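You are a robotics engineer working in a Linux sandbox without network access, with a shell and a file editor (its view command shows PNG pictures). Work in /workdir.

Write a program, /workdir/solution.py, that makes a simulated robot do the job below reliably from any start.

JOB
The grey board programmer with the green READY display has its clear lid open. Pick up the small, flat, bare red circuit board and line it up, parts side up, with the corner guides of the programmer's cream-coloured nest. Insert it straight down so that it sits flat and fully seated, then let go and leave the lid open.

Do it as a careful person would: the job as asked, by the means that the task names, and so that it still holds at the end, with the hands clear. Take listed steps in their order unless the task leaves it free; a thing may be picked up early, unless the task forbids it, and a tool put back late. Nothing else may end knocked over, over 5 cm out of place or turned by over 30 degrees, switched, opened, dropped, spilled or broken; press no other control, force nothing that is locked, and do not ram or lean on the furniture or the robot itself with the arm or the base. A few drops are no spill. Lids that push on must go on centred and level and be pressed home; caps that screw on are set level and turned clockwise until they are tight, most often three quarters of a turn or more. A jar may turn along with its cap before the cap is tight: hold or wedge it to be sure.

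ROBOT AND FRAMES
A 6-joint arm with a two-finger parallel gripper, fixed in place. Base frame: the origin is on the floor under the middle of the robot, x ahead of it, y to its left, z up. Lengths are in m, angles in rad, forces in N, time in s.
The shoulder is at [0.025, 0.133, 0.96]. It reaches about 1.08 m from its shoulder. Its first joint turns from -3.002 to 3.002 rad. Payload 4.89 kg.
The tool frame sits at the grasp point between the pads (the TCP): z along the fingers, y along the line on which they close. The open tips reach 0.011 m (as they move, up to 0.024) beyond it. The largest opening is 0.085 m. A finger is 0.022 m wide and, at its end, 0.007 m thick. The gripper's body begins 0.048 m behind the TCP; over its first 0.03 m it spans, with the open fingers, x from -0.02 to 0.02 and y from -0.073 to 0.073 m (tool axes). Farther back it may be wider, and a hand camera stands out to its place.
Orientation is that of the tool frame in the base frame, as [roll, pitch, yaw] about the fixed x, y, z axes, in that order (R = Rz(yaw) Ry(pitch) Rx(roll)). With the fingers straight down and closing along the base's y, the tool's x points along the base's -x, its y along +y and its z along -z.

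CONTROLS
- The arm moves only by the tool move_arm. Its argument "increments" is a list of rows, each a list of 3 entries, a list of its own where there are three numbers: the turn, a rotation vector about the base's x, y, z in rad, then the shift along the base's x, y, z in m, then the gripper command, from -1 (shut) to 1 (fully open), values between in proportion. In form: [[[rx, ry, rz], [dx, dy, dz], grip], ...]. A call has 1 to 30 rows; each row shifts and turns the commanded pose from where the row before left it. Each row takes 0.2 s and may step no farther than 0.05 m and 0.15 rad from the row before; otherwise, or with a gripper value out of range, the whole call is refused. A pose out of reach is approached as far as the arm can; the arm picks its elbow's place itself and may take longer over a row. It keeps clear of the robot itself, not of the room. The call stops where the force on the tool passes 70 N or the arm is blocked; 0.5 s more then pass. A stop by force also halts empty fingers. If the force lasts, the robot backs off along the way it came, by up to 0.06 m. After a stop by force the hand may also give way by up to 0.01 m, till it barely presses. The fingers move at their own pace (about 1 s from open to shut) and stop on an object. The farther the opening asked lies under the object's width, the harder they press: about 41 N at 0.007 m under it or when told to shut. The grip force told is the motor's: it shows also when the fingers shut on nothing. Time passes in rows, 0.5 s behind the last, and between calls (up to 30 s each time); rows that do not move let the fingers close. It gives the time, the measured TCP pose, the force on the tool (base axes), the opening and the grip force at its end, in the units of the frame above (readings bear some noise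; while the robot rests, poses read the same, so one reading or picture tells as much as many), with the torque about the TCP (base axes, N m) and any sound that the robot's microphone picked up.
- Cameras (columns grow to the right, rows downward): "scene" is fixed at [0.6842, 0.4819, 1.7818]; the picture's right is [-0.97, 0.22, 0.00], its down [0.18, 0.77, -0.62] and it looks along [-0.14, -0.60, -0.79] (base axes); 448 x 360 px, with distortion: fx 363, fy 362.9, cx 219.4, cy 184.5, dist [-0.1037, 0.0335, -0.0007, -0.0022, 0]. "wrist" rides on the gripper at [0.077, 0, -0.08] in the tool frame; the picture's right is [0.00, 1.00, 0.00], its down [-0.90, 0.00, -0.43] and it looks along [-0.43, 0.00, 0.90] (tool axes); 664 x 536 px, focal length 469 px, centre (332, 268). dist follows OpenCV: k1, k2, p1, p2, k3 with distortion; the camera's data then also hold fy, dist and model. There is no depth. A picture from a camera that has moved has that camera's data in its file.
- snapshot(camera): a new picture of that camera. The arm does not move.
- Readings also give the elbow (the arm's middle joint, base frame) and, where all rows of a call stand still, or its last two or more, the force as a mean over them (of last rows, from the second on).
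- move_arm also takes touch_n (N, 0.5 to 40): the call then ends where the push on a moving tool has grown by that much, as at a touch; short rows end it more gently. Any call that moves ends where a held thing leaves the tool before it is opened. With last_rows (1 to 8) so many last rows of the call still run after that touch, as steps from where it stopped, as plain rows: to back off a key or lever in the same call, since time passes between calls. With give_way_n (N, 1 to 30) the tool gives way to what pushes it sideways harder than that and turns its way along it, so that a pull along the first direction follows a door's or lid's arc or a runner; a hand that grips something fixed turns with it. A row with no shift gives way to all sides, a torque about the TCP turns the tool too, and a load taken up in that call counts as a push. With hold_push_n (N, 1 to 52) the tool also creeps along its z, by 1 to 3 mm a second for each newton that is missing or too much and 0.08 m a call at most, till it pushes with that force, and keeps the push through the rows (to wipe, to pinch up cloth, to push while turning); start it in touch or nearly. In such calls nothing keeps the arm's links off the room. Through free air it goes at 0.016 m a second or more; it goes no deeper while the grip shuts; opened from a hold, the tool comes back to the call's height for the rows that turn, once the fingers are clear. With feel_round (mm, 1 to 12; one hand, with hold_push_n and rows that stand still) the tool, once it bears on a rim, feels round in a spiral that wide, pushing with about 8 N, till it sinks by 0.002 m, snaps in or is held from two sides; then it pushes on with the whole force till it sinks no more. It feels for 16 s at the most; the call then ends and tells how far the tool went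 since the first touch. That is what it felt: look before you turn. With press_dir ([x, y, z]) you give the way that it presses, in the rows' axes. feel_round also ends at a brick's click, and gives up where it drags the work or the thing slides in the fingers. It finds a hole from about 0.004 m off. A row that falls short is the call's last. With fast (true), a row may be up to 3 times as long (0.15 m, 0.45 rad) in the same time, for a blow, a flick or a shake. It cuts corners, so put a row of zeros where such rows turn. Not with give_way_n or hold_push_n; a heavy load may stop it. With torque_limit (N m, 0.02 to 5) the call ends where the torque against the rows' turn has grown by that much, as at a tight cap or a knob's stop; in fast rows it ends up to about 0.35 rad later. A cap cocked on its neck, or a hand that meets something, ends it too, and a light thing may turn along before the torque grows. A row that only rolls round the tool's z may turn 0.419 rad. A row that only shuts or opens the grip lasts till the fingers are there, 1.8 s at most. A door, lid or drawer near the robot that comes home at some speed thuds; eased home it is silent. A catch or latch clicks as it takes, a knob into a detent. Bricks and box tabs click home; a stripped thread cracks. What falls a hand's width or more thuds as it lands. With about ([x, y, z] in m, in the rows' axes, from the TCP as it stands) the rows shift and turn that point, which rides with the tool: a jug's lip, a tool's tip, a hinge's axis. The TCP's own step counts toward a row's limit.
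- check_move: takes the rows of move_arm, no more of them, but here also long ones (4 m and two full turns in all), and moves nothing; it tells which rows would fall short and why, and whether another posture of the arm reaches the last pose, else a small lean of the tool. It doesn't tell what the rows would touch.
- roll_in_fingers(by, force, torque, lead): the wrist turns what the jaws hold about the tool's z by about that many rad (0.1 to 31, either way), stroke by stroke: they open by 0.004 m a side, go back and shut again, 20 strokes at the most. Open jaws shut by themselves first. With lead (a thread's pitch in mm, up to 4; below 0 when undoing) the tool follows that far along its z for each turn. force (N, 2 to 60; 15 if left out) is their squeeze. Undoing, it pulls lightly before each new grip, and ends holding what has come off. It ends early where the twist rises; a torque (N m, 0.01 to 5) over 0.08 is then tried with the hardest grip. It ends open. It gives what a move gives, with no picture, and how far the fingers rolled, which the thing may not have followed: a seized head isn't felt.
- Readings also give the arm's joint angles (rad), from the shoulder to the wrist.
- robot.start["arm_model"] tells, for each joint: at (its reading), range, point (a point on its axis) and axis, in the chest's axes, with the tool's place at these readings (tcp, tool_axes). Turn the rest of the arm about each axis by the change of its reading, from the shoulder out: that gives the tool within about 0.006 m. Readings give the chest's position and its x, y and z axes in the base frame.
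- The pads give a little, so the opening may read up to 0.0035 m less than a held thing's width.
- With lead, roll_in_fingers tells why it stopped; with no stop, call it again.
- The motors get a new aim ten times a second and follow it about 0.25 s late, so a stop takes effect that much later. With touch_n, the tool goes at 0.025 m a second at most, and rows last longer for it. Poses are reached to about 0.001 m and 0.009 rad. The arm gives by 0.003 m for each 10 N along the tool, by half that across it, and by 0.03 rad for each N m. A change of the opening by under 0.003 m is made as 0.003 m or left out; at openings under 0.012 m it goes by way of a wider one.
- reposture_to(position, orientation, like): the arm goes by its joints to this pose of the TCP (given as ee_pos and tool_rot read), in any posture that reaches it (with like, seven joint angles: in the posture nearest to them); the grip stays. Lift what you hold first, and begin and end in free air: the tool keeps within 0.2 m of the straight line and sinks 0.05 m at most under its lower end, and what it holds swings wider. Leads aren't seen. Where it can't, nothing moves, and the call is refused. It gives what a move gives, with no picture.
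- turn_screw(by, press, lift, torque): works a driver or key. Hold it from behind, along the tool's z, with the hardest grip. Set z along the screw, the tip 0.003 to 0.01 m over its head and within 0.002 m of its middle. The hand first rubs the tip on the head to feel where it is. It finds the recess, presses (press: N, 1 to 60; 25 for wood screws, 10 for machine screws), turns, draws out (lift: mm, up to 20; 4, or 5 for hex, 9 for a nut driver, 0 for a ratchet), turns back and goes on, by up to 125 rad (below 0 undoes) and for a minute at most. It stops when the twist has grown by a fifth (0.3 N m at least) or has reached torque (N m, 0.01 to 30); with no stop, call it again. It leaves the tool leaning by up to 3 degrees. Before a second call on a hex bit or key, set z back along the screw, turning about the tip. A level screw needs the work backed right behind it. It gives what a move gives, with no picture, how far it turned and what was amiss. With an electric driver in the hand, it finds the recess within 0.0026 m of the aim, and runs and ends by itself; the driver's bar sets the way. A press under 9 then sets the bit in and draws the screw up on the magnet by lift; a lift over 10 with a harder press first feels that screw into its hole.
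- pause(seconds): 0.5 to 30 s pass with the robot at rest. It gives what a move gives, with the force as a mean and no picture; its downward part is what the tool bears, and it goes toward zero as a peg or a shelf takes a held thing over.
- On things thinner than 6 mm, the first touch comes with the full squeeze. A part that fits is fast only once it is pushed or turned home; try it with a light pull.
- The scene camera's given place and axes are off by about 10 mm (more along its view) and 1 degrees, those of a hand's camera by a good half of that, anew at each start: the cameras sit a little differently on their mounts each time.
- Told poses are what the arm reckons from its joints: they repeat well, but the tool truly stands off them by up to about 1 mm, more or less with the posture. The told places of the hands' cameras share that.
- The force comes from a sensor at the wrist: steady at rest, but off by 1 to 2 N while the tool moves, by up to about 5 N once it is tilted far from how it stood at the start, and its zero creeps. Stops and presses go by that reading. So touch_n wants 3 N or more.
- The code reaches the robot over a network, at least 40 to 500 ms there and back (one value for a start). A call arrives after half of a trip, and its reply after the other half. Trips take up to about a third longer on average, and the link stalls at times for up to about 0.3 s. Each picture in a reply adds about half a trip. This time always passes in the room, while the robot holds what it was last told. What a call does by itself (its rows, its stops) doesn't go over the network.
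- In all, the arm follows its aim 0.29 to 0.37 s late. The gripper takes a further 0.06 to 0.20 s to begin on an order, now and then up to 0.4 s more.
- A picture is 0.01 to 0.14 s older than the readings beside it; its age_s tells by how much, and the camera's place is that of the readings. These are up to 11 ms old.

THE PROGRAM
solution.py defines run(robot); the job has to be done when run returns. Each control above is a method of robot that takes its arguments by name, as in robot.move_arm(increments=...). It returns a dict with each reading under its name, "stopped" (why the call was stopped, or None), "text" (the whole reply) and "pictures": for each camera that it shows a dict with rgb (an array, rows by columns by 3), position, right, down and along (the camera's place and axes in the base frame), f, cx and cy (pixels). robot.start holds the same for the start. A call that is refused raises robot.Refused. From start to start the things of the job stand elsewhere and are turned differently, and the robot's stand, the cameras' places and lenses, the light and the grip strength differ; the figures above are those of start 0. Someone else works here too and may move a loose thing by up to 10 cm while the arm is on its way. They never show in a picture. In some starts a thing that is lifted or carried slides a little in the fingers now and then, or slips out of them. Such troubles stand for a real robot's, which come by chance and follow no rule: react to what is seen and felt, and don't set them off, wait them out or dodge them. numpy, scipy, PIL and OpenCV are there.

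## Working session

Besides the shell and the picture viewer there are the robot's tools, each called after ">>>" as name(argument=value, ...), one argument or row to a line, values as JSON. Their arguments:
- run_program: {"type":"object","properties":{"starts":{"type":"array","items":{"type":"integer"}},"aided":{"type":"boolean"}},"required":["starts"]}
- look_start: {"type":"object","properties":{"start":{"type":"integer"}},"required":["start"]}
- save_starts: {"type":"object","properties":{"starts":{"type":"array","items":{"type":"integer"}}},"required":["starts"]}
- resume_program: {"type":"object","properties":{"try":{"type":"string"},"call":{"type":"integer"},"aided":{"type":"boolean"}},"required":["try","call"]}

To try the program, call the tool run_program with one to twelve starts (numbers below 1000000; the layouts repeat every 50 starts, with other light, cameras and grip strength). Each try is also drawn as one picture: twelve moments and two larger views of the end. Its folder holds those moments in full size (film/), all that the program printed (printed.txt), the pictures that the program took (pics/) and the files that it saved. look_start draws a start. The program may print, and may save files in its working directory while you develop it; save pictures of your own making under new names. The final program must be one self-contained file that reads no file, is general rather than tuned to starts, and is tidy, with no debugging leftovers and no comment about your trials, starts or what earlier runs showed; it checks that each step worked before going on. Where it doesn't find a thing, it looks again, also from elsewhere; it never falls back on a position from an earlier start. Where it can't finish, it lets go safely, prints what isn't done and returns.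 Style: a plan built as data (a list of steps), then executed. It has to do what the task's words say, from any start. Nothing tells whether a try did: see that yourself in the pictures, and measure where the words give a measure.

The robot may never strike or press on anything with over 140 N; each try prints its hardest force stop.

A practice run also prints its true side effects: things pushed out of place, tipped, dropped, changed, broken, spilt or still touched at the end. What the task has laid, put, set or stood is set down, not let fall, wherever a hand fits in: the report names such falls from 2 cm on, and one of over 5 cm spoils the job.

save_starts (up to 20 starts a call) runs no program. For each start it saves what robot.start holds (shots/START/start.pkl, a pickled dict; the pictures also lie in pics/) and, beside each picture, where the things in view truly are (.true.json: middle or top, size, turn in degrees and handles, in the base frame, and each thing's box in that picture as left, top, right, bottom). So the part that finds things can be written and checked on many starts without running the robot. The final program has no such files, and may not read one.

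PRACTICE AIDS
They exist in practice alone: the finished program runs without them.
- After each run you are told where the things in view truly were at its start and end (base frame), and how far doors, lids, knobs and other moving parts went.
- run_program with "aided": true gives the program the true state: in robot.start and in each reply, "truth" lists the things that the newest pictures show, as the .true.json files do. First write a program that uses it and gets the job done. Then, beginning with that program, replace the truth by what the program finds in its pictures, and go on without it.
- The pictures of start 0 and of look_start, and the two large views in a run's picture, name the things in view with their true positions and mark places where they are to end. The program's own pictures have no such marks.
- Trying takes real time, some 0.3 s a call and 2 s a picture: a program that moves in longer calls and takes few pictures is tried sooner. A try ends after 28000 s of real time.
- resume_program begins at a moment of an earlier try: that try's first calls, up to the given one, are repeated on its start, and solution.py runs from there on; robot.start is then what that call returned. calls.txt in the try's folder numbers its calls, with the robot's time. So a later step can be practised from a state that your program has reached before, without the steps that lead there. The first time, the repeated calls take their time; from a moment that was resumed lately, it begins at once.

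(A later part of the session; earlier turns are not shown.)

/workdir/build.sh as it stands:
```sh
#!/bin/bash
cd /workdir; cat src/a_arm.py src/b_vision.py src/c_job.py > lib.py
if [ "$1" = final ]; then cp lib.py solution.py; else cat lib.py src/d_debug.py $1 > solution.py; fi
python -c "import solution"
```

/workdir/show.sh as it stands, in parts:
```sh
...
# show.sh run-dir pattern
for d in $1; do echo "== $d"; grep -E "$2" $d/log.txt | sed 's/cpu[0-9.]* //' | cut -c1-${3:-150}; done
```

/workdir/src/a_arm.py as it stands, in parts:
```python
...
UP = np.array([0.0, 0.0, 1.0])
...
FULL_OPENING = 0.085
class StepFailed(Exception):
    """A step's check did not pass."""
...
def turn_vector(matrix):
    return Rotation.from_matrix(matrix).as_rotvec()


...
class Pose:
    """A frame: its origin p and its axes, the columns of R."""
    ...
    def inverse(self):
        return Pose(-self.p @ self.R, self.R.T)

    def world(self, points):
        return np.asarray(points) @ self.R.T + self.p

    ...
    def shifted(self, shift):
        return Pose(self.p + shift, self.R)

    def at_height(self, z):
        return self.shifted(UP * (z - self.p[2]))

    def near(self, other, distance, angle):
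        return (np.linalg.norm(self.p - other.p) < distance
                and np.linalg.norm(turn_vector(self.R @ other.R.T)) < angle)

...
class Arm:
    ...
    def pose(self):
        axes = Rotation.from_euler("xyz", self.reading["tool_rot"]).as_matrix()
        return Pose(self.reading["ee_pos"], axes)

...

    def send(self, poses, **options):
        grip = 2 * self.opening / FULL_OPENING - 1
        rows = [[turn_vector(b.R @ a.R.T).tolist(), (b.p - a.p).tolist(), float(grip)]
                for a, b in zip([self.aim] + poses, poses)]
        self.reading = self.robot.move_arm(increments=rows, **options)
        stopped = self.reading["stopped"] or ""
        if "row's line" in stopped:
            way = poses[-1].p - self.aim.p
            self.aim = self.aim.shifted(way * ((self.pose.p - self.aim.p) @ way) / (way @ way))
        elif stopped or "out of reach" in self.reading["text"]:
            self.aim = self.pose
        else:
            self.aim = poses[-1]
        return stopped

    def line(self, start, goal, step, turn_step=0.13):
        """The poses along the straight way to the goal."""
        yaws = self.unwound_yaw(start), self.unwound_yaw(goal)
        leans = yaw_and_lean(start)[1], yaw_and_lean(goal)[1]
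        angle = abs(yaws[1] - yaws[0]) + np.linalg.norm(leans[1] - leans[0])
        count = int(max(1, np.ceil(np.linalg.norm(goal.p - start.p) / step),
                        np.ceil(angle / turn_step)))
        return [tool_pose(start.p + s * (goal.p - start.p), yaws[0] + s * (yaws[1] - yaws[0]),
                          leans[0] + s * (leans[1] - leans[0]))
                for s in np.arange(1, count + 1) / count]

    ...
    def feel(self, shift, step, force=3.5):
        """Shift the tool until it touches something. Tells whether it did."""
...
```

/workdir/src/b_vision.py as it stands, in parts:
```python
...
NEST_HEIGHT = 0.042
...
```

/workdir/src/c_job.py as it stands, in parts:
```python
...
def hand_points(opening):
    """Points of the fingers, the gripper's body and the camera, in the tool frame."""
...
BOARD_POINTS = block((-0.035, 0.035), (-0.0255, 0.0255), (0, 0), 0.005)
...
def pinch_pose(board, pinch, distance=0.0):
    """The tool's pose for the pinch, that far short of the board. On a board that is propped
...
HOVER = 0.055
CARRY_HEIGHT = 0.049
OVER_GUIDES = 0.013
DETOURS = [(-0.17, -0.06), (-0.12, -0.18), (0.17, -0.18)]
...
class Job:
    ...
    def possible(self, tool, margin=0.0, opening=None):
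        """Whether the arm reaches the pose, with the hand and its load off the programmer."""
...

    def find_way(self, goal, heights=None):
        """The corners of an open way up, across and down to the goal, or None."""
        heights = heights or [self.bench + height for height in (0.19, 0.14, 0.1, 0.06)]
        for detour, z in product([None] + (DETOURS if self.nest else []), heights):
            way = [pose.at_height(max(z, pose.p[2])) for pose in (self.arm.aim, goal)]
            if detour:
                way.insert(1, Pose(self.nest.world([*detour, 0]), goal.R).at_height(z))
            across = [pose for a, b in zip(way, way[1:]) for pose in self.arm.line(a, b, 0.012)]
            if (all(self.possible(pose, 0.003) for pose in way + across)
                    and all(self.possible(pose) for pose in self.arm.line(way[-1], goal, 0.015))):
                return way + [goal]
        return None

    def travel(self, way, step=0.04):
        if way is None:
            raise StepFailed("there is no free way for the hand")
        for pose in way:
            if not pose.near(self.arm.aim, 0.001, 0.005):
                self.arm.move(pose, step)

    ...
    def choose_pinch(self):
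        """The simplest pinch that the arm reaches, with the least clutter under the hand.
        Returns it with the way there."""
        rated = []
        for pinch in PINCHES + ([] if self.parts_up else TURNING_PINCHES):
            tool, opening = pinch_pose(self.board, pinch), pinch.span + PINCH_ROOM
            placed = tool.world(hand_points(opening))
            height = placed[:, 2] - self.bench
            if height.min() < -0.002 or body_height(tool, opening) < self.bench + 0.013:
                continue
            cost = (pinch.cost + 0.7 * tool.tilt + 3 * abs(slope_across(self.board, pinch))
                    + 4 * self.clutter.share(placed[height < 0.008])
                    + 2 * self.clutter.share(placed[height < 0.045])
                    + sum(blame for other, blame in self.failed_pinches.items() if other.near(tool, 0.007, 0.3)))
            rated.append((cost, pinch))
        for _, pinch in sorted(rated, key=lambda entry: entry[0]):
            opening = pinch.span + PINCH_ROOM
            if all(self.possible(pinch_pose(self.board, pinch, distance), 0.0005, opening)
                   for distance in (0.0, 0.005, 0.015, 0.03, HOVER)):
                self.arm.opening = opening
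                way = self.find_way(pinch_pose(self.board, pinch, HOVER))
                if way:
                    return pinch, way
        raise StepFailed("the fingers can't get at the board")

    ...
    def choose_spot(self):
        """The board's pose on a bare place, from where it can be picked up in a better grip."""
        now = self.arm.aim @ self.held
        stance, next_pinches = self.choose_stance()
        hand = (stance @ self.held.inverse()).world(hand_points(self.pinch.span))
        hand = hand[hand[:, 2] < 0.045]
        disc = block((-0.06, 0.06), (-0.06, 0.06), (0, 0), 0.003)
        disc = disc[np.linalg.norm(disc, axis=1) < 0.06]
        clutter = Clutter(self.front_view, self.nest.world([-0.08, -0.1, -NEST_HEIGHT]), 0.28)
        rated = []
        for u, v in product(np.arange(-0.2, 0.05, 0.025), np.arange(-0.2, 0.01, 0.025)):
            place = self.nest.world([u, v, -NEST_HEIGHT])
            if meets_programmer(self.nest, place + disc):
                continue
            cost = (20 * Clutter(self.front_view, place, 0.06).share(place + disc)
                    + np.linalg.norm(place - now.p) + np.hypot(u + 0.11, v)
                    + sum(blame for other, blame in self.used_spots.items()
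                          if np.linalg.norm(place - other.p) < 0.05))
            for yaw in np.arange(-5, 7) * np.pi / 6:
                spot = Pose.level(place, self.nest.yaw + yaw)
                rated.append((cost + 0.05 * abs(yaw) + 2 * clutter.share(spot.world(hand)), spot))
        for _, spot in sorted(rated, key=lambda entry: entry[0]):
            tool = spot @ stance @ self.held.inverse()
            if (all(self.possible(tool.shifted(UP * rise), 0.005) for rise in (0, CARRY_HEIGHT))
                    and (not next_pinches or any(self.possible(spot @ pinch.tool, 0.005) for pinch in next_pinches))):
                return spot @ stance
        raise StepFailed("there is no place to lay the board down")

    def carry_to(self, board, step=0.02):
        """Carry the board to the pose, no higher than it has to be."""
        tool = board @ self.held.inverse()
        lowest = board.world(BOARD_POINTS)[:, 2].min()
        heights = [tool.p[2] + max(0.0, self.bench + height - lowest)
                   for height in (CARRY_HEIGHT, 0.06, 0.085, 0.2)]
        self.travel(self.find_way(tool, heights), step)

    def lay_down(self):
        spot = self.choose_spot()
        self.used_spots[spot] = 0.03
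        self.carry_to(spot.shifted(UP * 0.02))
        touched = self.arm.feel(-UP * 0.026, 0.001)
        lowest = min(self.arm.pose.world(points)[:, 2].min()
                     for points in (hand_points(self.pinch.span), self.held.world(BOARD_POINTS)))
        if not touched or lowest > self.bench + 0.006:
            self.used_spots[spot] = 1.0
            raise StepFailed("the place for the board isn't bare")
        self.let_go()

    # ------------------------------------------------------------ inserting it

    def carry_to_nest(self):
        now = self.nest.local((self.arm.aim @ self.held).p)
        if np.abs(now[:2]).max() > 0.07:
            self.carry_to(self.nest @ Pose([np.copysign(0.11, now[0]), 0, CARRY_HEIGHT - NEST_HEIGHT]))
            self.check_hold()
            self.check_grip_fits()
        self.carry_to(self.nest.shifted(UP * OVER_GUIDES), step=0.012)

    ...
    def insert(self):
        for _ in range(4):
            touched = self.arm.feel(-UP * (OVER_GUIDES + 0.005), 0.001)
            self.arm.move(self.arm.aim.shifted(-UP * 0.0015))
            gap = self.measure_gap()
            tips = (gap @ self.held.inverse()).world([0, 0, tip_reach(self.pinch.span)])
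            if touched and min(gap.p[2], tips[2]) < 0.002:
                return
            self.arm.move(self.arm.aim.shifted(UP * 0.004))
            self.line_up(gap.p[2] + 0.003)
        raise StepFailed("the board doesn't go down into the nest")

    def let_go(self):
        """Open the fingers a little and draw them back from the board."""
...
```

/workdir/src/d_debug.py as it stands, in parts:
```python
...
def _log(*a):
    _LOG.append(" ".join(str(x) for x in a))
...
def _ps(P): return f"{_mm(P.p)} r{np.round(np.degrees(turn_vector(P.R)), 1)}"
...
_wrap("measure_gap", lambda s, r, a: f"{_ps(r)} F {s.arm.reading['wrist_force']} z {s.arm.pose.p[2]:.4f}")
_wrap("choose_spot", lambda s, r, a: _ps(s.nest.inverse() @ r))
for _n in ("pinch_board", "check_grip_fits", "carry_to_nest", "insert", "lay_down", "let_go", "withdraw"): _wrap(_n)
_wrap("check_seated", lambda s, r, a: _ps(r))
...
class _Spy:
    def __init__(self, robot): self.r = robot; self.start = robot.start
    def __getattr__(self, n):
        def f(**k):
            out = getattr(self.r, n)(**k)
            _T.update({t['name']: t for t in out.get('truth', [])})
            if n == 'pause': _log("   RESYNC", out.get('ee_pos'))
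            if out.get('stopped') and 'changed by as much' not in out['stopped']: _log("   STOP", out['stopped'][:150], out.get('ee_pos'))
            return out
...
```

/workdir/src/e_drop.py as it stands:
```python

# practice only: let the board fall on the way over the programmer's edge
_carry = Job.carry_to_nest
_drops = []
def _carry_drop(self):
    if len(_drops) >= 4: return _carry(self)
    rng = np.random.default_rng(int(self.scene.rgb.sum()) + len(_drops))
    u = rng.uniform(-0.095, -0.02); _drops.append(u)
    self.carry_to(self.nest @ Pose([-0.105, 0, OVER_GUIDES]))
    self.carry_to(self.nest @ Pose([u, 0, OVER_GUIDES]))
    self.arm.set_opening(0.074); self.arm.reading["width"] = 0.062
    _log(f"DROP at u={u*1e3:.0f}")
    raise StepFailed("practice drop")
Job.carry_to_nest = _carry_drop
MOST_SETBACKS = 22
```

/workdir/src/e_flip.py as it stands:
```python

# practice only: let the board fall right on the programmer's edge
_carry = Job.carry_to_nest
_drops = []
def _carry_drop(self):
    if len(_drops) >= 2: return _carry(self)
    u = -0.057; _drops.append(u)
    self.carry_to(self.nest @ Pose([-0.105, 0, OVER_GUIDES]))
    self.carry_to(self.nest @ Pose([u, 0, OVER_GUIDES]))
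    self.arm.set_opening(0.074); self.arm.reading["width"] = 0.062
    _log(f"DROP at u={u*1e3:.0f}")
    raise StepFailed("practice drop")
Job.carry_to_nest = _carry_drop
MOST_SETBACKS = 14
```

>>> run_program(
  starts=[7,5,0],
)

```text
start 7: the program crashed; ended at 98 s after 62 calls; force stops 0; side effects: board is still touched; picture: runs/015_start7/film.png
truly, at the start (base frame, m): circuit board middle [0.822, -0.064, 0.906], turned -34.0 degrees; programmer's nest top [0.747, -0.3, 0.942], turned -90.0 degrees
truly, at the end (base frame, m): circuit board middle [0.591, -0.15, 0.983], turned 151.0 degrees; programmer's nest top [0.747, -0.3, 0.942], turned -90.0 degrees; display lens middle [0.73, -0.08, 0.904], turned -90.0 degrees; flash button middle [0.677, -0.343, 0.943], slid to -0.0 (shut 0.0, open 0.002); board programmer middle [0.735, -0.3, 0.927], turned -90.0 degrees; programmer lid middle [0.82, -0.3, 1.008], turned to 105.0 degrees (shut 0.0, open 105.0); four-core sensor lead middle [0.918, 0.005, 0.908]; white pressure sensor middle [0.903, 0.051, 0.922], turned 0.0 degrees; hand pump plunger middle [0.766, -0.46, 1.022], slid to -0.0 (shut 0.0, open 0.035); white probe lead middle [0.795, 0.185, 0.905]; machined brass turbine body middle [0.926, 0.082, 0.921], turned 0.0 degrees; air proof tester middle [0.73, -0.5, 0.942], turned -90.0 degrees; antistatic tray middle [0.93, -0.365, 0.906], turned -90.0 degrees; red vent tap middle [0.722, -0.542, 0.953], turned to 90.0 degrees (shut 0.0, open 90.0); brass port plug middle [0.766, -0.534, 0.96], turned -90.0 degrees; ribbed union nut middle [0.97, 0.094, 0.922], turned to -0.0 degrees (shut 0.0, open 360.0)
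truly, parts that move: programmer lid turns from 0 (shut) to 105 (open) degrees: 105 at the start, 105 to 105 on the way, 105 at the end; hand pump plunger slides from 0 (shut) to 35 (open) mm: -0 at the start, -0 to -0 on the way, -0 at the end; flash button slides from 0 (shut) to 2 (open) mm: -0 at the start, -0 to -0 on the way, -0 at the end; red vent tap turns from 0 (shut) to 90 (open) degrees: 90 at the start, 90 to 90 on the way, 90 at the end; ribbed union nut turns from 0 (shut) to 360 (open) degrees: -0 at the start, -0 to -0 on the way, -0 at the end; board test button slides from 0 (shut) to 0 (open) mm: -0 at the start, -0 to -0 on the way, -0 at the end
carry the board over the nest: practice drop
check the grip: the board is parts down, so it is laid down to be turned over
Traceback (most recent call last):
  File "solution.py", line 1115, in run
    step.action()
    ~~~~~~~~~~~^^
  File "solution.py", line 1142, in g
    r = f(self, *a, **k)
  File "solution.py", line 944, in check_grip_fits
    raise StepFailed("the board is parts down, so it is laid down to be turned over")
<run_path>.StepFailed: the board is parts down, so it is laid down to be turned over

During handling of the above exception, another exception occurred:

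Traceback (most recent call last):
  File "solution.py", line 1191, in run
    _run(_Spy(robot))
    ~~~~^^^^^^^^^^^^^
  File "solution.py", line 1119, in run
    job.recover()
    ~~~~~~~~~~~^^
  File "solution.py", line 1086, in recover
    return self.lay_down() if holding else self.let_go()
           ~~~~~~~~~~~~~^^
  File "solution.py", line 1142, in g
    r = f(self, *a, **k)
  File "solution.py", line 1004, in lay_down
    self.carry_to(spot.shifted(UP * 0.02))
    ~~~~~~~~~~~~~^^^^^^^^^^^^^^^^^^^^^^^^^
  File "solution.py", line 999, in carry_to
    self.travel(self.find_way(tool, heights), step)
    ~~~~~~~~~~~^^^^^^^^^^^^^^^^^^^^^^^^^^^^^^^^^^^^
  File "solution.py", line 745, in travel
    self.arm.move(pose, step)
    ~~~~~~~~~~~~~^^^^^^^^^^^^
  File "solution.py", line 205, in move
    stopped = self.send(poses[first:first + 30])
  File "solution.py", line 179, in send
    self.reading = self.robot.move_arm(increments=rows, **options)
                   ~~~~~~~~~~~~~~~~~~~^^^^^^^^^^^^^^^^^^^^^^^^^^^^
  File "solution.py", line 1182, in f
    out = getattr(self.r, n)(**k)
Refused: row 1 steps farther than a row can; nothing moved

start 5: the program ran to its end; ended at 440 s after 241 calls; force stops 0; side effects: none; picture: runs/015_start5/film.png
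truly, at the start (base frame, m): circuit board middle [0.857, 0.052, 0.906], turned 27.0 degrees; programmer's nest top [0.847, -0.25, 0.942], turned -90.0 degrees
truly, at the end (base frame, m): circuit board middle [0.847, -0.25, 0.945], turned -90.0 degrees; programmer's nest top [0.847, -0.25, 0.942], turned -90.0 degrees
truly, parts that move: programmer lid turns from 0 (shut) to 105 (open) degrees: 105 at the start, 105 to 105 on the way, 105 at the end; hand pump plunger slides from 0 (shut) to 35 (open) mm: -0 at the start, -0 to -0 on the way, -0 at the end; red vent tap turns from 0 (shut) to 90 (open) degrees: 90 at the start, 90 to 90 on the way, 90 at the end; flash button slides from 0 (shut) to 2 (open) mm: -0 at the start, -0 to -0 on the way, -0 at the end; ribbed union nut turns from 0 (shut) to 360 (open) degrees: -0 at the start, -0 to -0 on the way, -0 at the end; meter power button slides from 0 (shut) to 1 (open) mm: -0 at the start, -0 to -0 on the way, -0 at the end; board test button slides from 0 (shut) to 0 (open) mm: -0 at the start, -0 to -0 on the way, -0 at the end; bench scale tare button slides from 0 (shut) to 2 (open) mm: -0 at the start, -0 to -0 on the way, -0 at the end
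pinch the board: the board isn't where it was
carry the board over the nest: practice drop
check the grip: the board is parts down, so it is laid down to be turned over
empty the hand: the arm fell short of its aim
empty the hand: the arm fell short of its aim
empty the hand: the arm fell short of its aim
empty the hand: the arm fell short of its aim
find the board: the board wasn't found
carry the board over the nest: practice drop
check the grip: the board is parts down, so it is laid down to be turned over
empty the hand: the arm fell short of its aim
empty the hand: the arm fell short of its aim
check the grip: this grip doesn't fit the nest, so the board is laid down for a new one
The board is seated in the nest and the lid is open.

start 0: the program ran to its end; ended at 458 s after 232 calls; force stops 0; side effects: none; picture: runs/015_start0/film.png
truly, at the start (base frame, m): circuit board middle [0.907, -0.015, 0.906], turned 136.0 degrees; programmer's nest top [0.797, -0.2, 0.942], turned -90.0 degrees
truly, at the end (base frame, m): circuit board middle [0.797, -0.2, 0.945], turned -90.0 degrees; programmer's nest top [0.797, -0.2, 0.942], turned -90.0 degrees
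truly, parts that move: programmer lid turns from 0 (shut) to 105 (open) degrees: 105 at the start, 105 to 105 on the way, 105 at the end; hand pump plunger slides from 0 (shut) to 35 (open) mm: -0 at the start, -0 to -0 on the way, -0 at the end; red vent tap turns from 0 (shut) to 90 (open) degrees: 90 at the start, 90 to 90 on the way, 90 at the end; flash button slides from 0 (shut) to 2 (open) mm: -0 at the start, -0 to -0 on the way, -0 at the end; board test button slides from 0 (shut) to 0 (open) mm: -0 at the start, -0 to -0 on the way, -0 at the end; ribbed union nut turns from 0 (shut) to 360 (open) degrees: 0 at the start, 0 to 0 on the way, 0 at the end; blue rig tap lever turns from 0 (shut) to 90 (open) degrees: 0 at the start, 0 to 0 on the way, 0 at the end; bench scale tare button slides from 0 (shut) to 2 (open) mm: -0 at the start, -0 to -0 on the way, -0 at the end
carry the board over the nest: practice drop
check the grip: the board is parts down, so it is laid down to be turned over
empty the hand: the place for the board isn't bare
empty the hand: the arm fell short of its aim
empty the hand: the arm fell short of its aim
empty the hand: the arm fell short of its aim
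find the board: the board wasn't found
carry the board over the nest: practice drop
check the grip: the board is parts down, so it is laid down to be turned over
The board is seated in the nest and the lid is open.
```

```bash
cd /workdir && for s in 7 5 0; do echo == $s; sed -n '/DROP/,$p' runs/015_start$s/log.txt | sed 's/cpu[0-9.]* //' | grep -v "pic " | cut -c1-150 | head -48; done
```

```text
== 7
DROP at u=-57
61s let_go 
66s find_board DOWN [-114.5    1.3  -40.8] r[ -2.3   1.1 175.1] nest [ 747.6 -299.3] 
66s choose_pinch q/slide/lean turning 0 way 3
76s follow_board [ 747.9 -185.9  902. ] yaw 85.3 tilt 0.0 
   feel [ -0.6  -1.2 -45. ] touched False went [ -1.2  -0.7 -45.5] z 0.9350
80s follow_board [ 747.9 -186.9  902. ] yaw 85.3 tilt 0.0 
   feel [ -0.2  -0.4 -14.4] touched False went [  0.4  -0.1 -15. ] z 0.9210
89s check_hold [ -0.3   7.4 -13.2] r[-24.3 -23.6 -87.8] w 0.0509 g 29.3
89s pinch_board 
89s check_grip_fits FAILED the board is parts down, so it is laid down to be turned over | tool [ 750.3 -164.1  935.2] w 0.0509
89s choose_spot [-150.  -175.    -7.7] r[   0.  -101.5    0. ]
== 5
DROP at u=-57
81s let_go 
87s find_board DOWN [-106.9   -5.3  -39.3] r[   6.7   -0.1 -177.8] nest [ 848. -249.] 
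87s choose_pinch q/slide/lean turning 0 way 3
97s follow_board [ 842.9 -141.8  901.7] yaw 92.1 tilt 3.8 
   feel [  0.   -3.4 -44.9] touched False went [  0.4  -2.8 -44.6] z 0.9336
102s follow_board [ 843.  -142.3  901.5] yaw 91.9 tilt 3.5 
   feel [  0.   -1.1 -14.4] touched True went [ -0.5  -1.9 -12.1] z 0.9216
109s check_hold [ -0.8   7.1 -16.6] r[-24.9 -25.2 -87.9] w 0.0508 g 33.7
109s pinch_board 
109s check_grip_fits FAILED the board is parts down, so it is laid down to be turned over | tool [ 842.9 -118.5  933.8] w 0.0508
109s choose_spot [-100.  -175.    -7.7] r[  -0.  -101.5    0. ]
   RESYNC [0.6845, -0.1186, 1.0001]
   RESYNC [0.6845, -0.1186, 1.0001]
122s lay_down FAILED the arm fell short of its aim | tool [ 684.5 -118.6 1000.1] w 0.0508
122s choose_spot [-100.  -175.    -7.7] r[  -0.  -101.5    0. ]
   RESYNC [0.6845, -0.1186, 1.0001]
   RESYNC [0.6845, -0.1186, 1.0001]
127s lay_down FAILED the arm fell short of its aim | tool [ 684.5 -118.6 1000.1] w 0.0508
127s choose_spot [-100.  -175.    -7.7] r[  -0.  -101.5    0. ]
   RESYNC [0.6845, -0.1186, 1.0001]
   RESYNC [0.6845, -0.1186, 1.0001]
132s lay_down FAILED the arm fell short of its aim | tool [ 684.5 -118.6 1000.1] w 0.0508
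132s choose_spot [-150.  -175.    -7.7] r[  -0.  -101.5    0. ]
   RESYNC [0.6842, -0.1174, 1.0018]
   RESYNC [0.6828, -0.1123, 1.0017]
138s lay_down FAILED the arm fell short of its aim | tool [ 682.8 -112.3 1001.7] w 0.0508
156s withdraw 
225s find_board FAILED the board wasn't found | tool [ 489.   608.9 1249.8] w 0.0508
225s choose_spot [-200.  -175.    -7.7] r[  -0.  -101.5    0. ]
   feel [ -0.  -0. -26.] touched True went [ -0.5   0.6 -20.9] z 0.9515
246s let_go 
246s lay_down 
253s find_board up [-230.7 -175.3  -41.6] r[  -0.7    0.4 -179.7] nest [ 848. -249.] 
253s choose_pinch q/slide/lean (0, 0, 0.0, 0) way 3
262s follow_board [671.  -18.4 899.3] yaw 90.0 tilt 0.0 
   feel [  0.2   0.4 -45. ] touched False went [  0.    0.  -44.6] z 0.9261
267s follow_board [670.9 -18.6 899.4] yaw 90.0 tilt 0.0 
   feel [  0.1   0.1 -15.4] touched True went [  0.   -0.3 -12.4] z 0.9138
275s check_hold [-1.   0.8 -0.4] r[ 0.6 -0.1 -0.1] w 0.0691 g 25.8
275s pinch_board 
275s check_grip_fits 
DROP at u=-57
287s let_go 
292s find_board DOWN [-120.8   11.3  -41. ] r[ -2.2   0.4 176.5] nest [ 848. -249.] 
292s choose_pinch q/slide/lean turning 0 way 3
302s follow_board [ 858.2 -129.9  901.6] yaw 86.6 tilt 0.0 
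   feel [ -0.2  -1.1 -45. ] touched False went [  0.   -1.3 -44.8] z 0.9350
== 0
DROP at u=-57
69s let_go 
75s find_board DOWN [-115.    -5.8  -40.9] r[   2.3   -0.7 -176. ] nest [ 797.8 -199.8] 
75s choose_pinch q/slide/lean turning 0 way 3
85s follow_board [791.5 -86.8 901.4] yaw 94.1 tilt 0.0 
   feel [ -0.3  -1.2 -45. ] touched False went [  0.   -0.9 -44.7] z 0.9353
90s follow_board [791.1 -86.8 901.7] yaw 94.0 tilt 2.3 
   feel [ -0.1  -0.4 -14.4] touched True went [  0.3   0.1 -12.4] z 0.9222
98s check_hold [ -0.    8.  -15.1] r[-23.4 -26.6 -86.5] w 0.0508 g 39.7
98s pinch_board 
98s check_grip_fits FAILED the board is parts down, so it is laid down to be turned over | tool [788.3 -62.7 934.5] w 0.0508
98s choose_spot [-100.  -175.    -7.7] r[   0.  -101.5    0. ]
   feel [ -0.  -0. -26.] touched False went [-0.1 -0.1  0. ] z 0.9729
115s lay_down FAILED the place for the board isn't bare | tool [623.3 -74.2 972.9] w 0.0508
115s choose_spot [ -50.  -175.    -7.7] r[   0.  -101.5    0. ]
   RESYNC [0.6231, -0.0741, 1.0272]
   RESYNC [0.6239, -0.0741, 1.0008]
   RESYNC [0.6239, -0.0741, 1.0008]
125s lay_down FAILED the arm fell short of its aim | tool [ 623.9  -74.1 1000.8] w 0.0508
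125s choose_spot [ -50.  -175.    -7.7] r[   0.  -101.5    0. ]
   RESYNC [0.624, -0.0741, 1.0008]
   RESYNC [0.6239, -0.0741, 1.0008]
131s lay_down FAILED the arm fell short of its aim | tool [ 623.9  -74.1 1000.8] w 0.0508
131s choose_spot [ -50.  -175.    -7.7] r[   0.  -101.5    0. ]
   RESYNC [0.6239, -0.0741, 1.0008]
   RESYNC [0.6239, -0.0741, 1.0008]
136s lay_down FAILED the arm fell short of its aim | tool [ 623.9  -74.1 1000.8] w 0.0508
153s withdraw 
277s find_board FAILED the board wasn't found | tool [ 490.9  610.1 1249. ] w 0.0508
277s choose_spot [-200.  -175.    -7.7] r[   0.  -101.5    0. ]
   feel [ -0.  -0. -26.] touched True went [  0.    0.  -21.9] z 0.9511
298s let_go 
298s lay_down 
305s find_board up [-229.5 -172.4  -41.1] r[  -2.2    0.2 -179.9] nest [ 797.8 -199.8] 
305s choose_pinch q/slide/lean (0, 0, 0.0, 0) way 3
315s follow_board [624.1  29.4 899.2] yaw 90.1 tilt 0.0 
   feel [  0.1   1.1 -45. ] touched False went [  0.    1.1 -44.8] z 0.9257
320s follow_board [623.9  29.1 899.5] yaw 90.1 tilt 0.0 
   feel [  0.    0.4 -15.4] touched True went [  0.3   0.2 -12.8] z 0.9130
328s check_hold [-0.1  0.1 -0.2] r[ 0.1 -0.1 -0.1] w 0.0692 g 39.6
328s pinch_board 
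328s check_grip_fits 
DROP at u=-57
341s let_go 
347s find_board DOWN [-116.6    2.2  -41. ] r[ -2.2   0.6 177.2] nest [ 797.8 -199.8] 
347s choose_pinch q/slide/lean turning 0 way 3
358s follow_board [799.3 -85.2 901.5] yaw 87.2 tilt 0.0 
   feel [ -0.3  -1.1 -45. ] touched False went [ -0.3  -1.8 -44. ] z 0.9353
```

```bash
cd /workdir && grep -n "move_arm" runs/015_start5/calls.txt | awk '$2>105 && $2<125'; python - <<'E'
s=open('/workdir/src/d_debug.py').read()
s=s.replace("""            if n == 'pause'""","""            if n == 'move_arm' and any(w in out['text'] for w in ('reach', 'short', 'limit', 'itself')): _log("   TEXT", out['stopped'], '|', out['text'][:700].replace(chr(10), ' / '))
            if n == 'pause'""")
open('/workdir/src/d_debug.py','w').write(s)
E
cat > src/e_probe.py <<'E'

def run(robot):
    print(robot.start["text"][:900])
    print(robot.check_move(increments=[[[0,0,0],[0,0,-0.02],0.0]]*2))
    r = robot.move_arm(increments=[[[0,0,0],[0,0,-0.01],0.0]]*3)
    print(r["stopped"], r["text"][:900])
    print(robot.check_move(increments=[[[0,0,0],[0,0,0.02],0.0]]*2))
    print(robot.check_move(increments=[[[0,0,0],[0.6,0,0.02],0.0]]*1))
E
./build.sh src/e_probe.py
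```

```text
63:63 105.3 s move_arm
64:64 107.4 s move_arm
65:65 109.0 s move_arm
67:67 111.6 s move_arm
68:68 118.1 s move_arm
70:70 120.3 s move_arm
72:72 123.3 s move_arm
```

>>> resume_program(
  try="015_start5",
  call=68,
)

```text
start 5: the program ran to its end; ended at 120 s after 4 calls; force stops 0; side effects: board is still touched; picture: runs/016_start5/film.png
truly, at the start (base frame, m): circuit board middle [0.857, 0.052, 0.906], turned 27.0 degrees; programmer's nest top [0.847, -0.25, 0.942], turned -90.0 degrees
truly, at the end (base frame, m): circuit board middle [0.686, -0.144, 0.953], turned 137.0 degrees; programmer's nest top [0.847, -0.25, 0.942], turned -90.0 degrees; display lens middle [0.83, -0.03, 0.904], turned -90.0 degrees; flash button middle [0.777, -0.293, 0.943], slid to -0.0 (shut 0.0, open 0.002); board programmer middle [0.835, -0.25, 0.927], turned -90.0 degrees; programmer lid middle [0.92, -0.25, 1.008], turned to 105.0 degrees (shut 0.0, open 105.0); four-pin plug middle [0.967, 0.051, 0.905], turned 20.0 degrees; hand pump plunger middle [0.866, -0.41, 1.022], slid to -0.0 (shut 0.0, open 0.035); air proof tester middle [0.83, -0.45, 0.942], turned -90.0 degrees; four-core sensor lead middle [1.018, 0.055, 0.908]; red vent tap middle [0.822, -0.492, 0.953], turned to 90.0 degrees (shut 0.0, open 90.0); antistatic tray middle [1.03, -0.315, 0.906], turned -90.0 degrees; brass port plug middle [0.866, -0.484, 0.96], turned -90.0 degrees; white probe lead middle [0.896, 0.235, 0.905]
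truly, parts that move: programmer lid turns from 0 (shut) to 105 (open) degrees: 105 at the start, 105 to 105 on the way, 105 at the end; hand pump plunger slides from 0 (shut) to 35 (open) mm: -0 at the start, -0 to -0 on the way, -0 at the end; red vent tap turns from 0 (shut) to 90 (open) degrees: 90 at the start, 90 to 90 on the way, 90 at the end; flash button slides from 0 (shut) to 2 (open) mm: -0 at the start, -0 to -0 on the way, -0 at the end
t: 118.1
ee_pos: [0.6845, -0.1187, 1.0002]
tool_rot: [-2.662, -1.121, -2.103]
wrist_force: [-0.1, 0.6, 1.4]
torque: [0.23, -0.02, 0.08]
width: 0.0508
grip_force: 34.3
joint angles: [-0.047, 0.525, 0.0, 1.714, 2.332, 2.742, -1.452]
elbow: [0.273, -0.0031, 1.328]
out of reach, approached as far as the arm can: row 28 (row 28: the arm would meet the robot's body; short by 0.006 m and 0.105 rad)
joints allow a turn about the tool's z of: [1.92, 0.0]
chest position: [-0.0, 0.0001, 0.96]
chest axes: [[1.0, 0.0, -0.0001], [0.0, 1.0, 0.0], [0.0001, 0.0, 1.0]]
{'stopped': None, 'text': "would fall short: row 2 (row 2: the arm would meet the robot's body; short by 0.01 m and 0.0 rad; no clear posture reaches the last pose from here; it does with the tool turned by [-0.052, -0.105, 0.227] rad about the base axes)", 'would fall short': "row 2 (row 2: the arm would meet the robot's body; short by 0.01 m and 0.0 rad; no clear posture reaches the last pose from here; it does with the tool turned by [-0.052, -0.105, 0.227] rad about the base axes)", 'pictures': {}}
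None t: 119.7
ee_pos: [0.6846, -0.1187, 0.971]
tool_rot: [-2.66, -1.118, -2.105]
wrist_force: [-0.2, 0.8, 2.5]
torque: [0.36, -0.02, 0.08]
width: 0.0508
grip_force: 33.4
joint angles: [-0.047, 0.571, 0.0, 1.733, 2.398, 2.742, -1.452]
elbow: [0.29, -0.0041, 1.317]
joints allow a turn about the tool's z of: [1.92, 0.0]
chest position: [-0.0, 0.0001, 0.96]
chest axes: [[1.0, 0.0, 0.0], [0.0, 1.0, 0.0], [0.0, 0.0, 1.0]]
{'stopped': None, 'text': 'every row is in reach', 'every row is in reach': '', 'pictures': {}}
{'stopped': None, 'text': 'would fall short: row 1 (row 1: joint 3 at its end (1 is at the shoulder); short by 0.311 m and 0.0 rad; no clear posture reaches the last pose from here)', 'would fall short': 'row 1 (row 1: joint 3 at its end (1 is at the shoulder); short by 0.311 m and 0.0 rad; no clear posture reaches the last pose from here)', 'pictures': {}}
```

```bash
cd /workdir && cat > ed.py <<'E'
A,B,C,D='/workdir/src/a_arm.py','/workdir/src/b_vision.py','/workdir/src/c_job.py','/workdir/src/d_debug.py'
def sub(f,a,b):
    s=open(f).read(); assert s.count(a)==1,(f,a,s.count(a))
    open(f,'w').write(s.replace(a,b))
def between(f,a,b,new):
    s=open(f).read(); i=s.index(a); j=s.index(b,i)
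    open(f,'w').write(s[:i]+new+s[j:])
E
python - <<'E'
import sys; sys.path.insert(0,'/workdir')
from ed import *
between(A,'    def send(self','    def line(self','''    def rows(self, poses):
        grip = float(2 * self.opening / FULL_OPENING - 1)
        return [[turn_vector(b.R @ a.R.T).tolist(), (b.p - a.p).tolist(), grip]
                for a, b in zip([self.aim] + poses, poses)]

    def allows(self, corners):
        """Whether the robot's own check passes the way through these poses."""
        poses = [pose for a, b in zip([self.aim] + corners, corners) for pose in self.line(a, b, 0.3, 0.45)]
        return "fall short" not in self.robot.check_move(increments=self.rows(poses[:30]))["text"]

    def send(self, poses, **options):
        """One call through the poses. Returns why it was stopped, if it was."""
        try:
            self.reading = self.robot.move_arm(increments=self.rows(poses), **options)
        except self.robot.Refused as refusal:
            raise StepFailed(str(refusal)) from None
        stopped = self.reading["stopped"] or ""
        if "row's line" in stopped:
            way = poses[-1].p - self.aim.p
            self.aim = self.aim.shifted(way * ((self.pose.p - self.aim.p) @ way) / (way @ way))
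        elif stopped or "out of reach" in self.reading["text"]:
            self.aim = self.pose
            if not stopped and not self.pose.near(poses[-1], 0.003, 0.015):
                raise StepFailed("the arm can't reach its aim")
        else:
            self.aim = poses[-1]
        return stopped

''')
between(C,'    def find_way(self','    def travel(self','''    def find_way(self, goal, heights=None, onward=()):
        """The corners of an open way up, across and down to the goal, or None.
        The arm also has to be able to go on from there through the onward poses."""
        heights = heights or [self.bench + height for height in (0.19, 0.14, 0.1, 0.06)]
        for detour, z in product([None] + (DETOURS if self.nest else []), heights):
            way = [pose.at_height(max(z, pose.p[2])) for pose in (self.arm.aim, goal)]
            if detour:
                way.insert(1, Pose(self.nest.world([*detour, 0]), goal.R).at_height(z))
            across = [pose for a, b in zip(way, way[1:]) for pose in self.arm.line(a, b, 0.012)]
            if (all(self.possible(pose, 0.003) for pose in way + across)
                    and all(self.possible(pose) for pose in self.arm.line(way[-1], goal, 0.015))
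                    and self.arm.allows([*way, goal, *onward])):
                return way + [goal]
        return None

''')
sub(C,'way = self.find_way(pinch_pose(self.board, pinch, HOVER))','way = self.find_way(pinch_pose(self.board, pinch, HOVER), onward=[pinch_pose(self.board, pinch)])')
sub(C,'''        """The board's pose on a bare place, from where it can be picked up in a better grip."""''','''        """A bare place from where the board can be picked up in a better grip.
        Returns it with the way that brings the board just over it."""''')
between(C,'''        for _, spot in sorted(rated''','    # ------------------------------------------------------------ inserting it','''        for _, spot in sorted(rated, key=lambda entry: entry[0]):
            tool = spot @ stance @ self.held.inverse()
            if (all(self.possible(tool.shifted(UP * rise), 0.005) for rise in (0, CARRY_HEIGHT))
                    and (not next_pinches or any(self.possible(spot @ pinch.tool, 0.005) for pinch in next_pinches))):
                way = self.carrying_way((spot @ stance).shifted(UP * 0.02), [tool.shifted(-UP * 0.004)])
                if way:
                    return spot, way
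        raise StepFailed("there is no place to lay the board down")

    def carrying_way(self, board, onward=()):
        """The way that brings the held board to the pose, no higher than it has to be."""
        tool = board @ self.held.inverse()
        lowest = board.world(BOARD_POINTS)[:, 2].min()
        heights = [tool.p[2] + max(0.0, self.bench + height - lowest)
                   for height in (CARRY_HEIGHT, 0.06, 0.085, 0.2)]
        return self.find_way(tool, heights, onward)

    def lay_down(self):
        spot, way = self.choose_spot()
        self.used_spots[spot] = 0.03
        self.travel(way, step=0.02)
        touched = self.arm.feel(-UP * 0.026, 0.001)
        lowest = min(self.arm.pose.world(points)[:, 2].min()
                     for points in (hand_points(self.pinch.span), self.held.world(BOARD_POINTS)))
        if not touched or lowest > self.bench + 0.006:
            self.used_spots[spot] = 1.0
            raise StepFailed("the place for the board isn't bare")
        self.let_go()

    def set_down_here(self):
        self.arm.feel(-UP * 0.12, 0.004)
        self.let_go()

''')
sub(C,'''            self.carry_to(self.nest @ Pose([np.copysign(0.11, now[0]), 0, CARRY_HEIGHT - NEST_HEIGHT]))
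''','''            beside = self.nest @ Pose([np.copysign(0.11, now[0]), 0, CARRY_HEIGHT - NEST_HEIGHT])
            self.travel(self.carrying_way(beside), step=0.02)
''')
sub(C,'self.carry_to(self.nest.shifted(UP * OVER_GUIDES), step=0.012)','self.travel(self.carrying_way(self.nest.shifted(UP * OVER_GUIDES)), step=0.012)')
sub(C,'''        for _ in range(4):
            holding =''','''        for put_down in [self.lay_down] * 4 + [self.set_down_here]:
            holding =''')
sub(C,'return self.lay_down() if holding else','return put_down() if holding else')
sub(D,'_ps(s.nest.inverse() @ r))\nfor','_ps(s.nest.inverse() @ r[0]) + f" tool tilt {np.degrees(r[1][-1].tilt):.0f} way {len(r[1])}")\nfor')
sub(D,'self.start = robot.start','self.start = robot.start; self.Refused = robot.Refused')
sub(D,"""if n == 'move_arm' and any(w in out['text'] for w in ('reach', 'short', 'limit', 'itself')): _log("   TEXT", out['stopped'], '|', out['text'][:700].replace(chr(10), ' / '))""","""if 'short by' in out['text']: _log("   SHORT", n, [l for l in out['text'].split(chr(10)) if 'short by' in l][0][:130])""")
for f in ('src/e_drop.py','src/e_flip.py'):
    s=open(f).read()
    s=s.replace('self.carry_to(self.nest @ Pose([-0.105, 0, OVER_GUIDES]))','self.travel(self.carrying_way(self.nest @ Pose([-0.105, 0, OVER_GUIDES])), 0.02)').replace('self.carry_to(self.nest @ Pose([u, 0, OVER_GUIDES]))','self.travel(self.carrying_way(self.nest @ Pose([u, 0, OVER_GUIDES])), 0.02)')
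    open(f,'w').write(s)
E
./build.sh src/e_flip.py
```

```text
(no output)
```

>>> run_program(
  starts=[7,5,11,9],
)

```text
start 7: the program ran to its end; ended at 287 s after 268 calls; force stops 0; side effects: none; picture: runs/017_start7/film.png
truly, at the start (base frame, m): circuit board middle [0.822, -0.064, 0.906], turned -34.0 degrees; programmer's nest top [0.747, -0.3, 0.942], turned -90.0 degrees
truly, at the end (base frame, m): circuit board middle [0.747, -0.3, 0.945], turned -90.0 degrees; programmer's nest top [0.747, -0.3, 0.942], turned -90.0 degrees
truly, parts that move: programmer lid turns from 0 (shut) to 105 (open) degrees: 105 at the start, 105 to 105 on the way, 105 at the end; hand pump plunger slides from 0 (shut) to 35 (open) mm: -0 at the start, -0 to -0 on the way, -0 at the end; flash button slides from 0 (shut) to 2 (open) mm: -0 at the start, -0 to -0 on the way, -0 at the end; red vent tap turns from 0 (shut) to 90 (open) degrees: 90 at the start, 90 to 90 on the way, 90 at the end; ribbed union nut turns from 0 (shut) to 360 (open) degrees: -0 at the start, -0 to -0 on the way, -0 at the end; board test button slides from 0 (shut) to 0 (open) mm: -0 at the start, -0 to -0 on the way, -0 at the end; right double base unit door turns from 0 (shut) to 108 (open) degrees: 0 at the start, 0 to 0 on the way, 0 at the end
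carry the board over the nest: stopped in row 8: the held thing left the tool
check the grip: the board is parts down, so it is laid down to be turned over
empty the hand: stopped in row 4: the held thing left the tool
check the grip: the board is parts down, so it is laid down to be turned over
pinch the board: the board isn't where it was
carry the board over the nest: stopped in row 3: the held thing left the tool
The board is seated in the nest and the lid is open.

start 5: the program ran to its end; ended at 339 s after 325 calls; force stops 0; side effects: none; picture: runs/017_start5/film.png
truly, at the start (base frame, m): circuit board middle [0.857, 0.052, 0.906], turned 27.0 degrees; programmer's nest top [0.847, -0.25, 0.942], turned -90.0 degrees
truly, at the end (base frame, m): circuit board middle [0.847, -0.25, 0.945], turned -90.0 degrees; programmer's nest top [0.847, -0.25, 0.942], turned -90.0 degrees
truly, parts that move: programmer lid turns from 0 (shut) to 105 (open) degrees: 105 at the start, 105 to 105 on the way, 105 at the end; hand pump plunger slides from 0 (shut) to 35 (open) mm: -0 at the start, -0 to -0 on the way, -0 at the end; red vent tap turns from 0 (shut) to 90 (open) degrees: 90 at the start, 90 to 90 on the way, 90 at the end; flash button slides from 0 (shut) to 2 (open) mm: -0 at the start, -0 to -0 on the way, -0 at the end; ribbed union nut turns from 0 (shut) to 360 (open) degrees: -0 at the start, -0 to -0 on the way, -0 at the end; meter power button slides from 0 (shut) to 1 (open) mm: -0 at the start, -0 to -0 on the way, -0 at the end; board test button slides from 0 (shut) to 0 (open) mm: -0 at the start, -0 to -0 on the way, -0 at the end
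carry the board over the nest: practice drop
check the grip: the board is parts down, so it is laid down to be turned over
carry the board over the nest: practice drop
check the grip: the board is parts down, so it is laid down to be turned over
check the grip: this grip doesn't fit the nest, so the board is laid down for a new one
The board is seated in the nest and the lid is open.

start 11: the program ran to its end; ended at 314 s after 207 calls; force stops 0; side effects: none; picture: runs/017_start11/film.png
truly, at the start (base frame, m): circuit board middle [0.645, -0.75, 0.906], turned 86.0 degrees; programmer's nest top [0.175, -0.811, 0.942], turned -135.0 degrees; display lens middle [0.318, -0.643, 0.904], turned -135.0 degrees; probe lead plug middle [0.524, -0.494, 0.905], turned 31.0 degrees; board programmer middle [0.166, -0.803, 0.927], turned -135.0 degrees; programmer lid middle [0.227, -0.863, 1.008], turned to 105.0 degrees (shut 0.0, open 105.0); four-pin plug middle [0.473, -0.682, 0.905], turned -25.0 degrees; white probe lead middle [0.552, -0.502, 0.905]
truly, at the end (base frame, m): circuit board middle [0.175, -0.811, 0.945], turned -135.0 degrees; programmer's nest top [0.175, -0.811, 0.942], turned -135.0 degrees; display lens middle [0.318, -0.643, 0.904], turned -135.0 degrees; probe lead plug middle [0.524, -0.494, 0.905], turned 31.0 degrees; board programmer middle [0.166, -0.803, 0.927], turned -135.0 degrees; programmer lid middle [0.227, -0.863, 1.008], turned to 105.0 degrees (shut 0.0, open 105.0); four-pin plug middle [0.473, -0.682, 0.905], turned -25.0 degrees; white probe lead middle [0.552, -0.502, 0.905]
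truly, parts that move: programmer lid turns from 0 (shut) to 105 (open) degrees: 105 at the start, 105 to 105 on the way, 105 at the end; hand pump plunger slides from 0 (shut) to 35 (open) mm: -0 at the start, -0 to -0 on the way, -0 at the end; red vent tap turns from 0 (shut) to 90 (open) degrees: 90 at the start, 90 to 90 on the way, 90 at the end; flash button slides from 0 (shut) to 2 (open) mm: -0 at the start, -0 to -0 on the way, -0 at the end; ribbed union nut turns from 0 (shut) to 360 (open) degrees: -0 at the start, -0 to -0 on the way, -0 at the end; grey union nut turns from 0 (shut) to 360 (open) degrees: 0 at the start, 0 to 0 on the way, 0 at the end; board test button slides from 0 (shut) to 0 (open) mm: -0 at the start, -0 to -0 on the way, -0 at the end
check the grip: this grip doesn't fit the nest, so the board is laid down for a new one
carry the board over the nest: practice drop
check the grip: the board is parts down, so it is laid down to be turned over
carry the board over the nest: practice drop
check the grip: the board is parts down, so it is laid down to be turned over
The board is seated in the nest and the lid is open.

start 9: the program ran to its end; ended at 253 s after 242 calls; force stops 0; side effects: none; picture: runs/017_start9/film.png
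truly, at the start (base frame, m): circuit board middle [0.866, -0.045, 0.906], turned 135.0 degrees; programmer's nest top [0.797, -0.25, 0.942], turned -90.0 degrees; probe lead plug middle [0.82, 0.221, 0.905], turned 76.0 degrees; white probe lead middle [0.846, 0.235, 0.905]
truly, at the end (base frame, m): circuit board middle [0.797, -0.25, 0.945], turned -90.0 degrees; programmer's nest top [0.797, -0.25, 0.942], turned -90.0 degrees; probe lead plug middle [0.82, 0.221, 0.905], turned 76.0 degrees; white probe lead middle [0.846, 0.235, 0.905]
truly, parts that move: programmer lid turns from 0 (shut) to 105 (open) degrees: 105 at the start, 105 to 105 on the way, 105 at the end; hand pump plunger slides from 0 (shut) to 35 (open) mm: -0 at the start, -0 to -0 on the way, -0 at the end; red vent tap turns from 0 (shut) to 90 (open) degrees: 90 at the start, 90 to 90 on the way, 90 at the end; flash button slides from 0 (shut) to 2 (open) mm: -0 at the start, -0 to -0 on the way, -0 at the end; board test button slides from 0 (shut) to 0 (open) mm: -0 at the start, -0 to -0 on the way, -0 at the end
carry the board over the nest: practice drop
check the grip: the board is parts down, so it is laid down to be turned over
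carry the board over the nest: stopped in row 4: the held thing left the tool
carry the board over the nest: stopped in row 4: the held thing left the tool
The board is seated in the nest and the lid is open.
```

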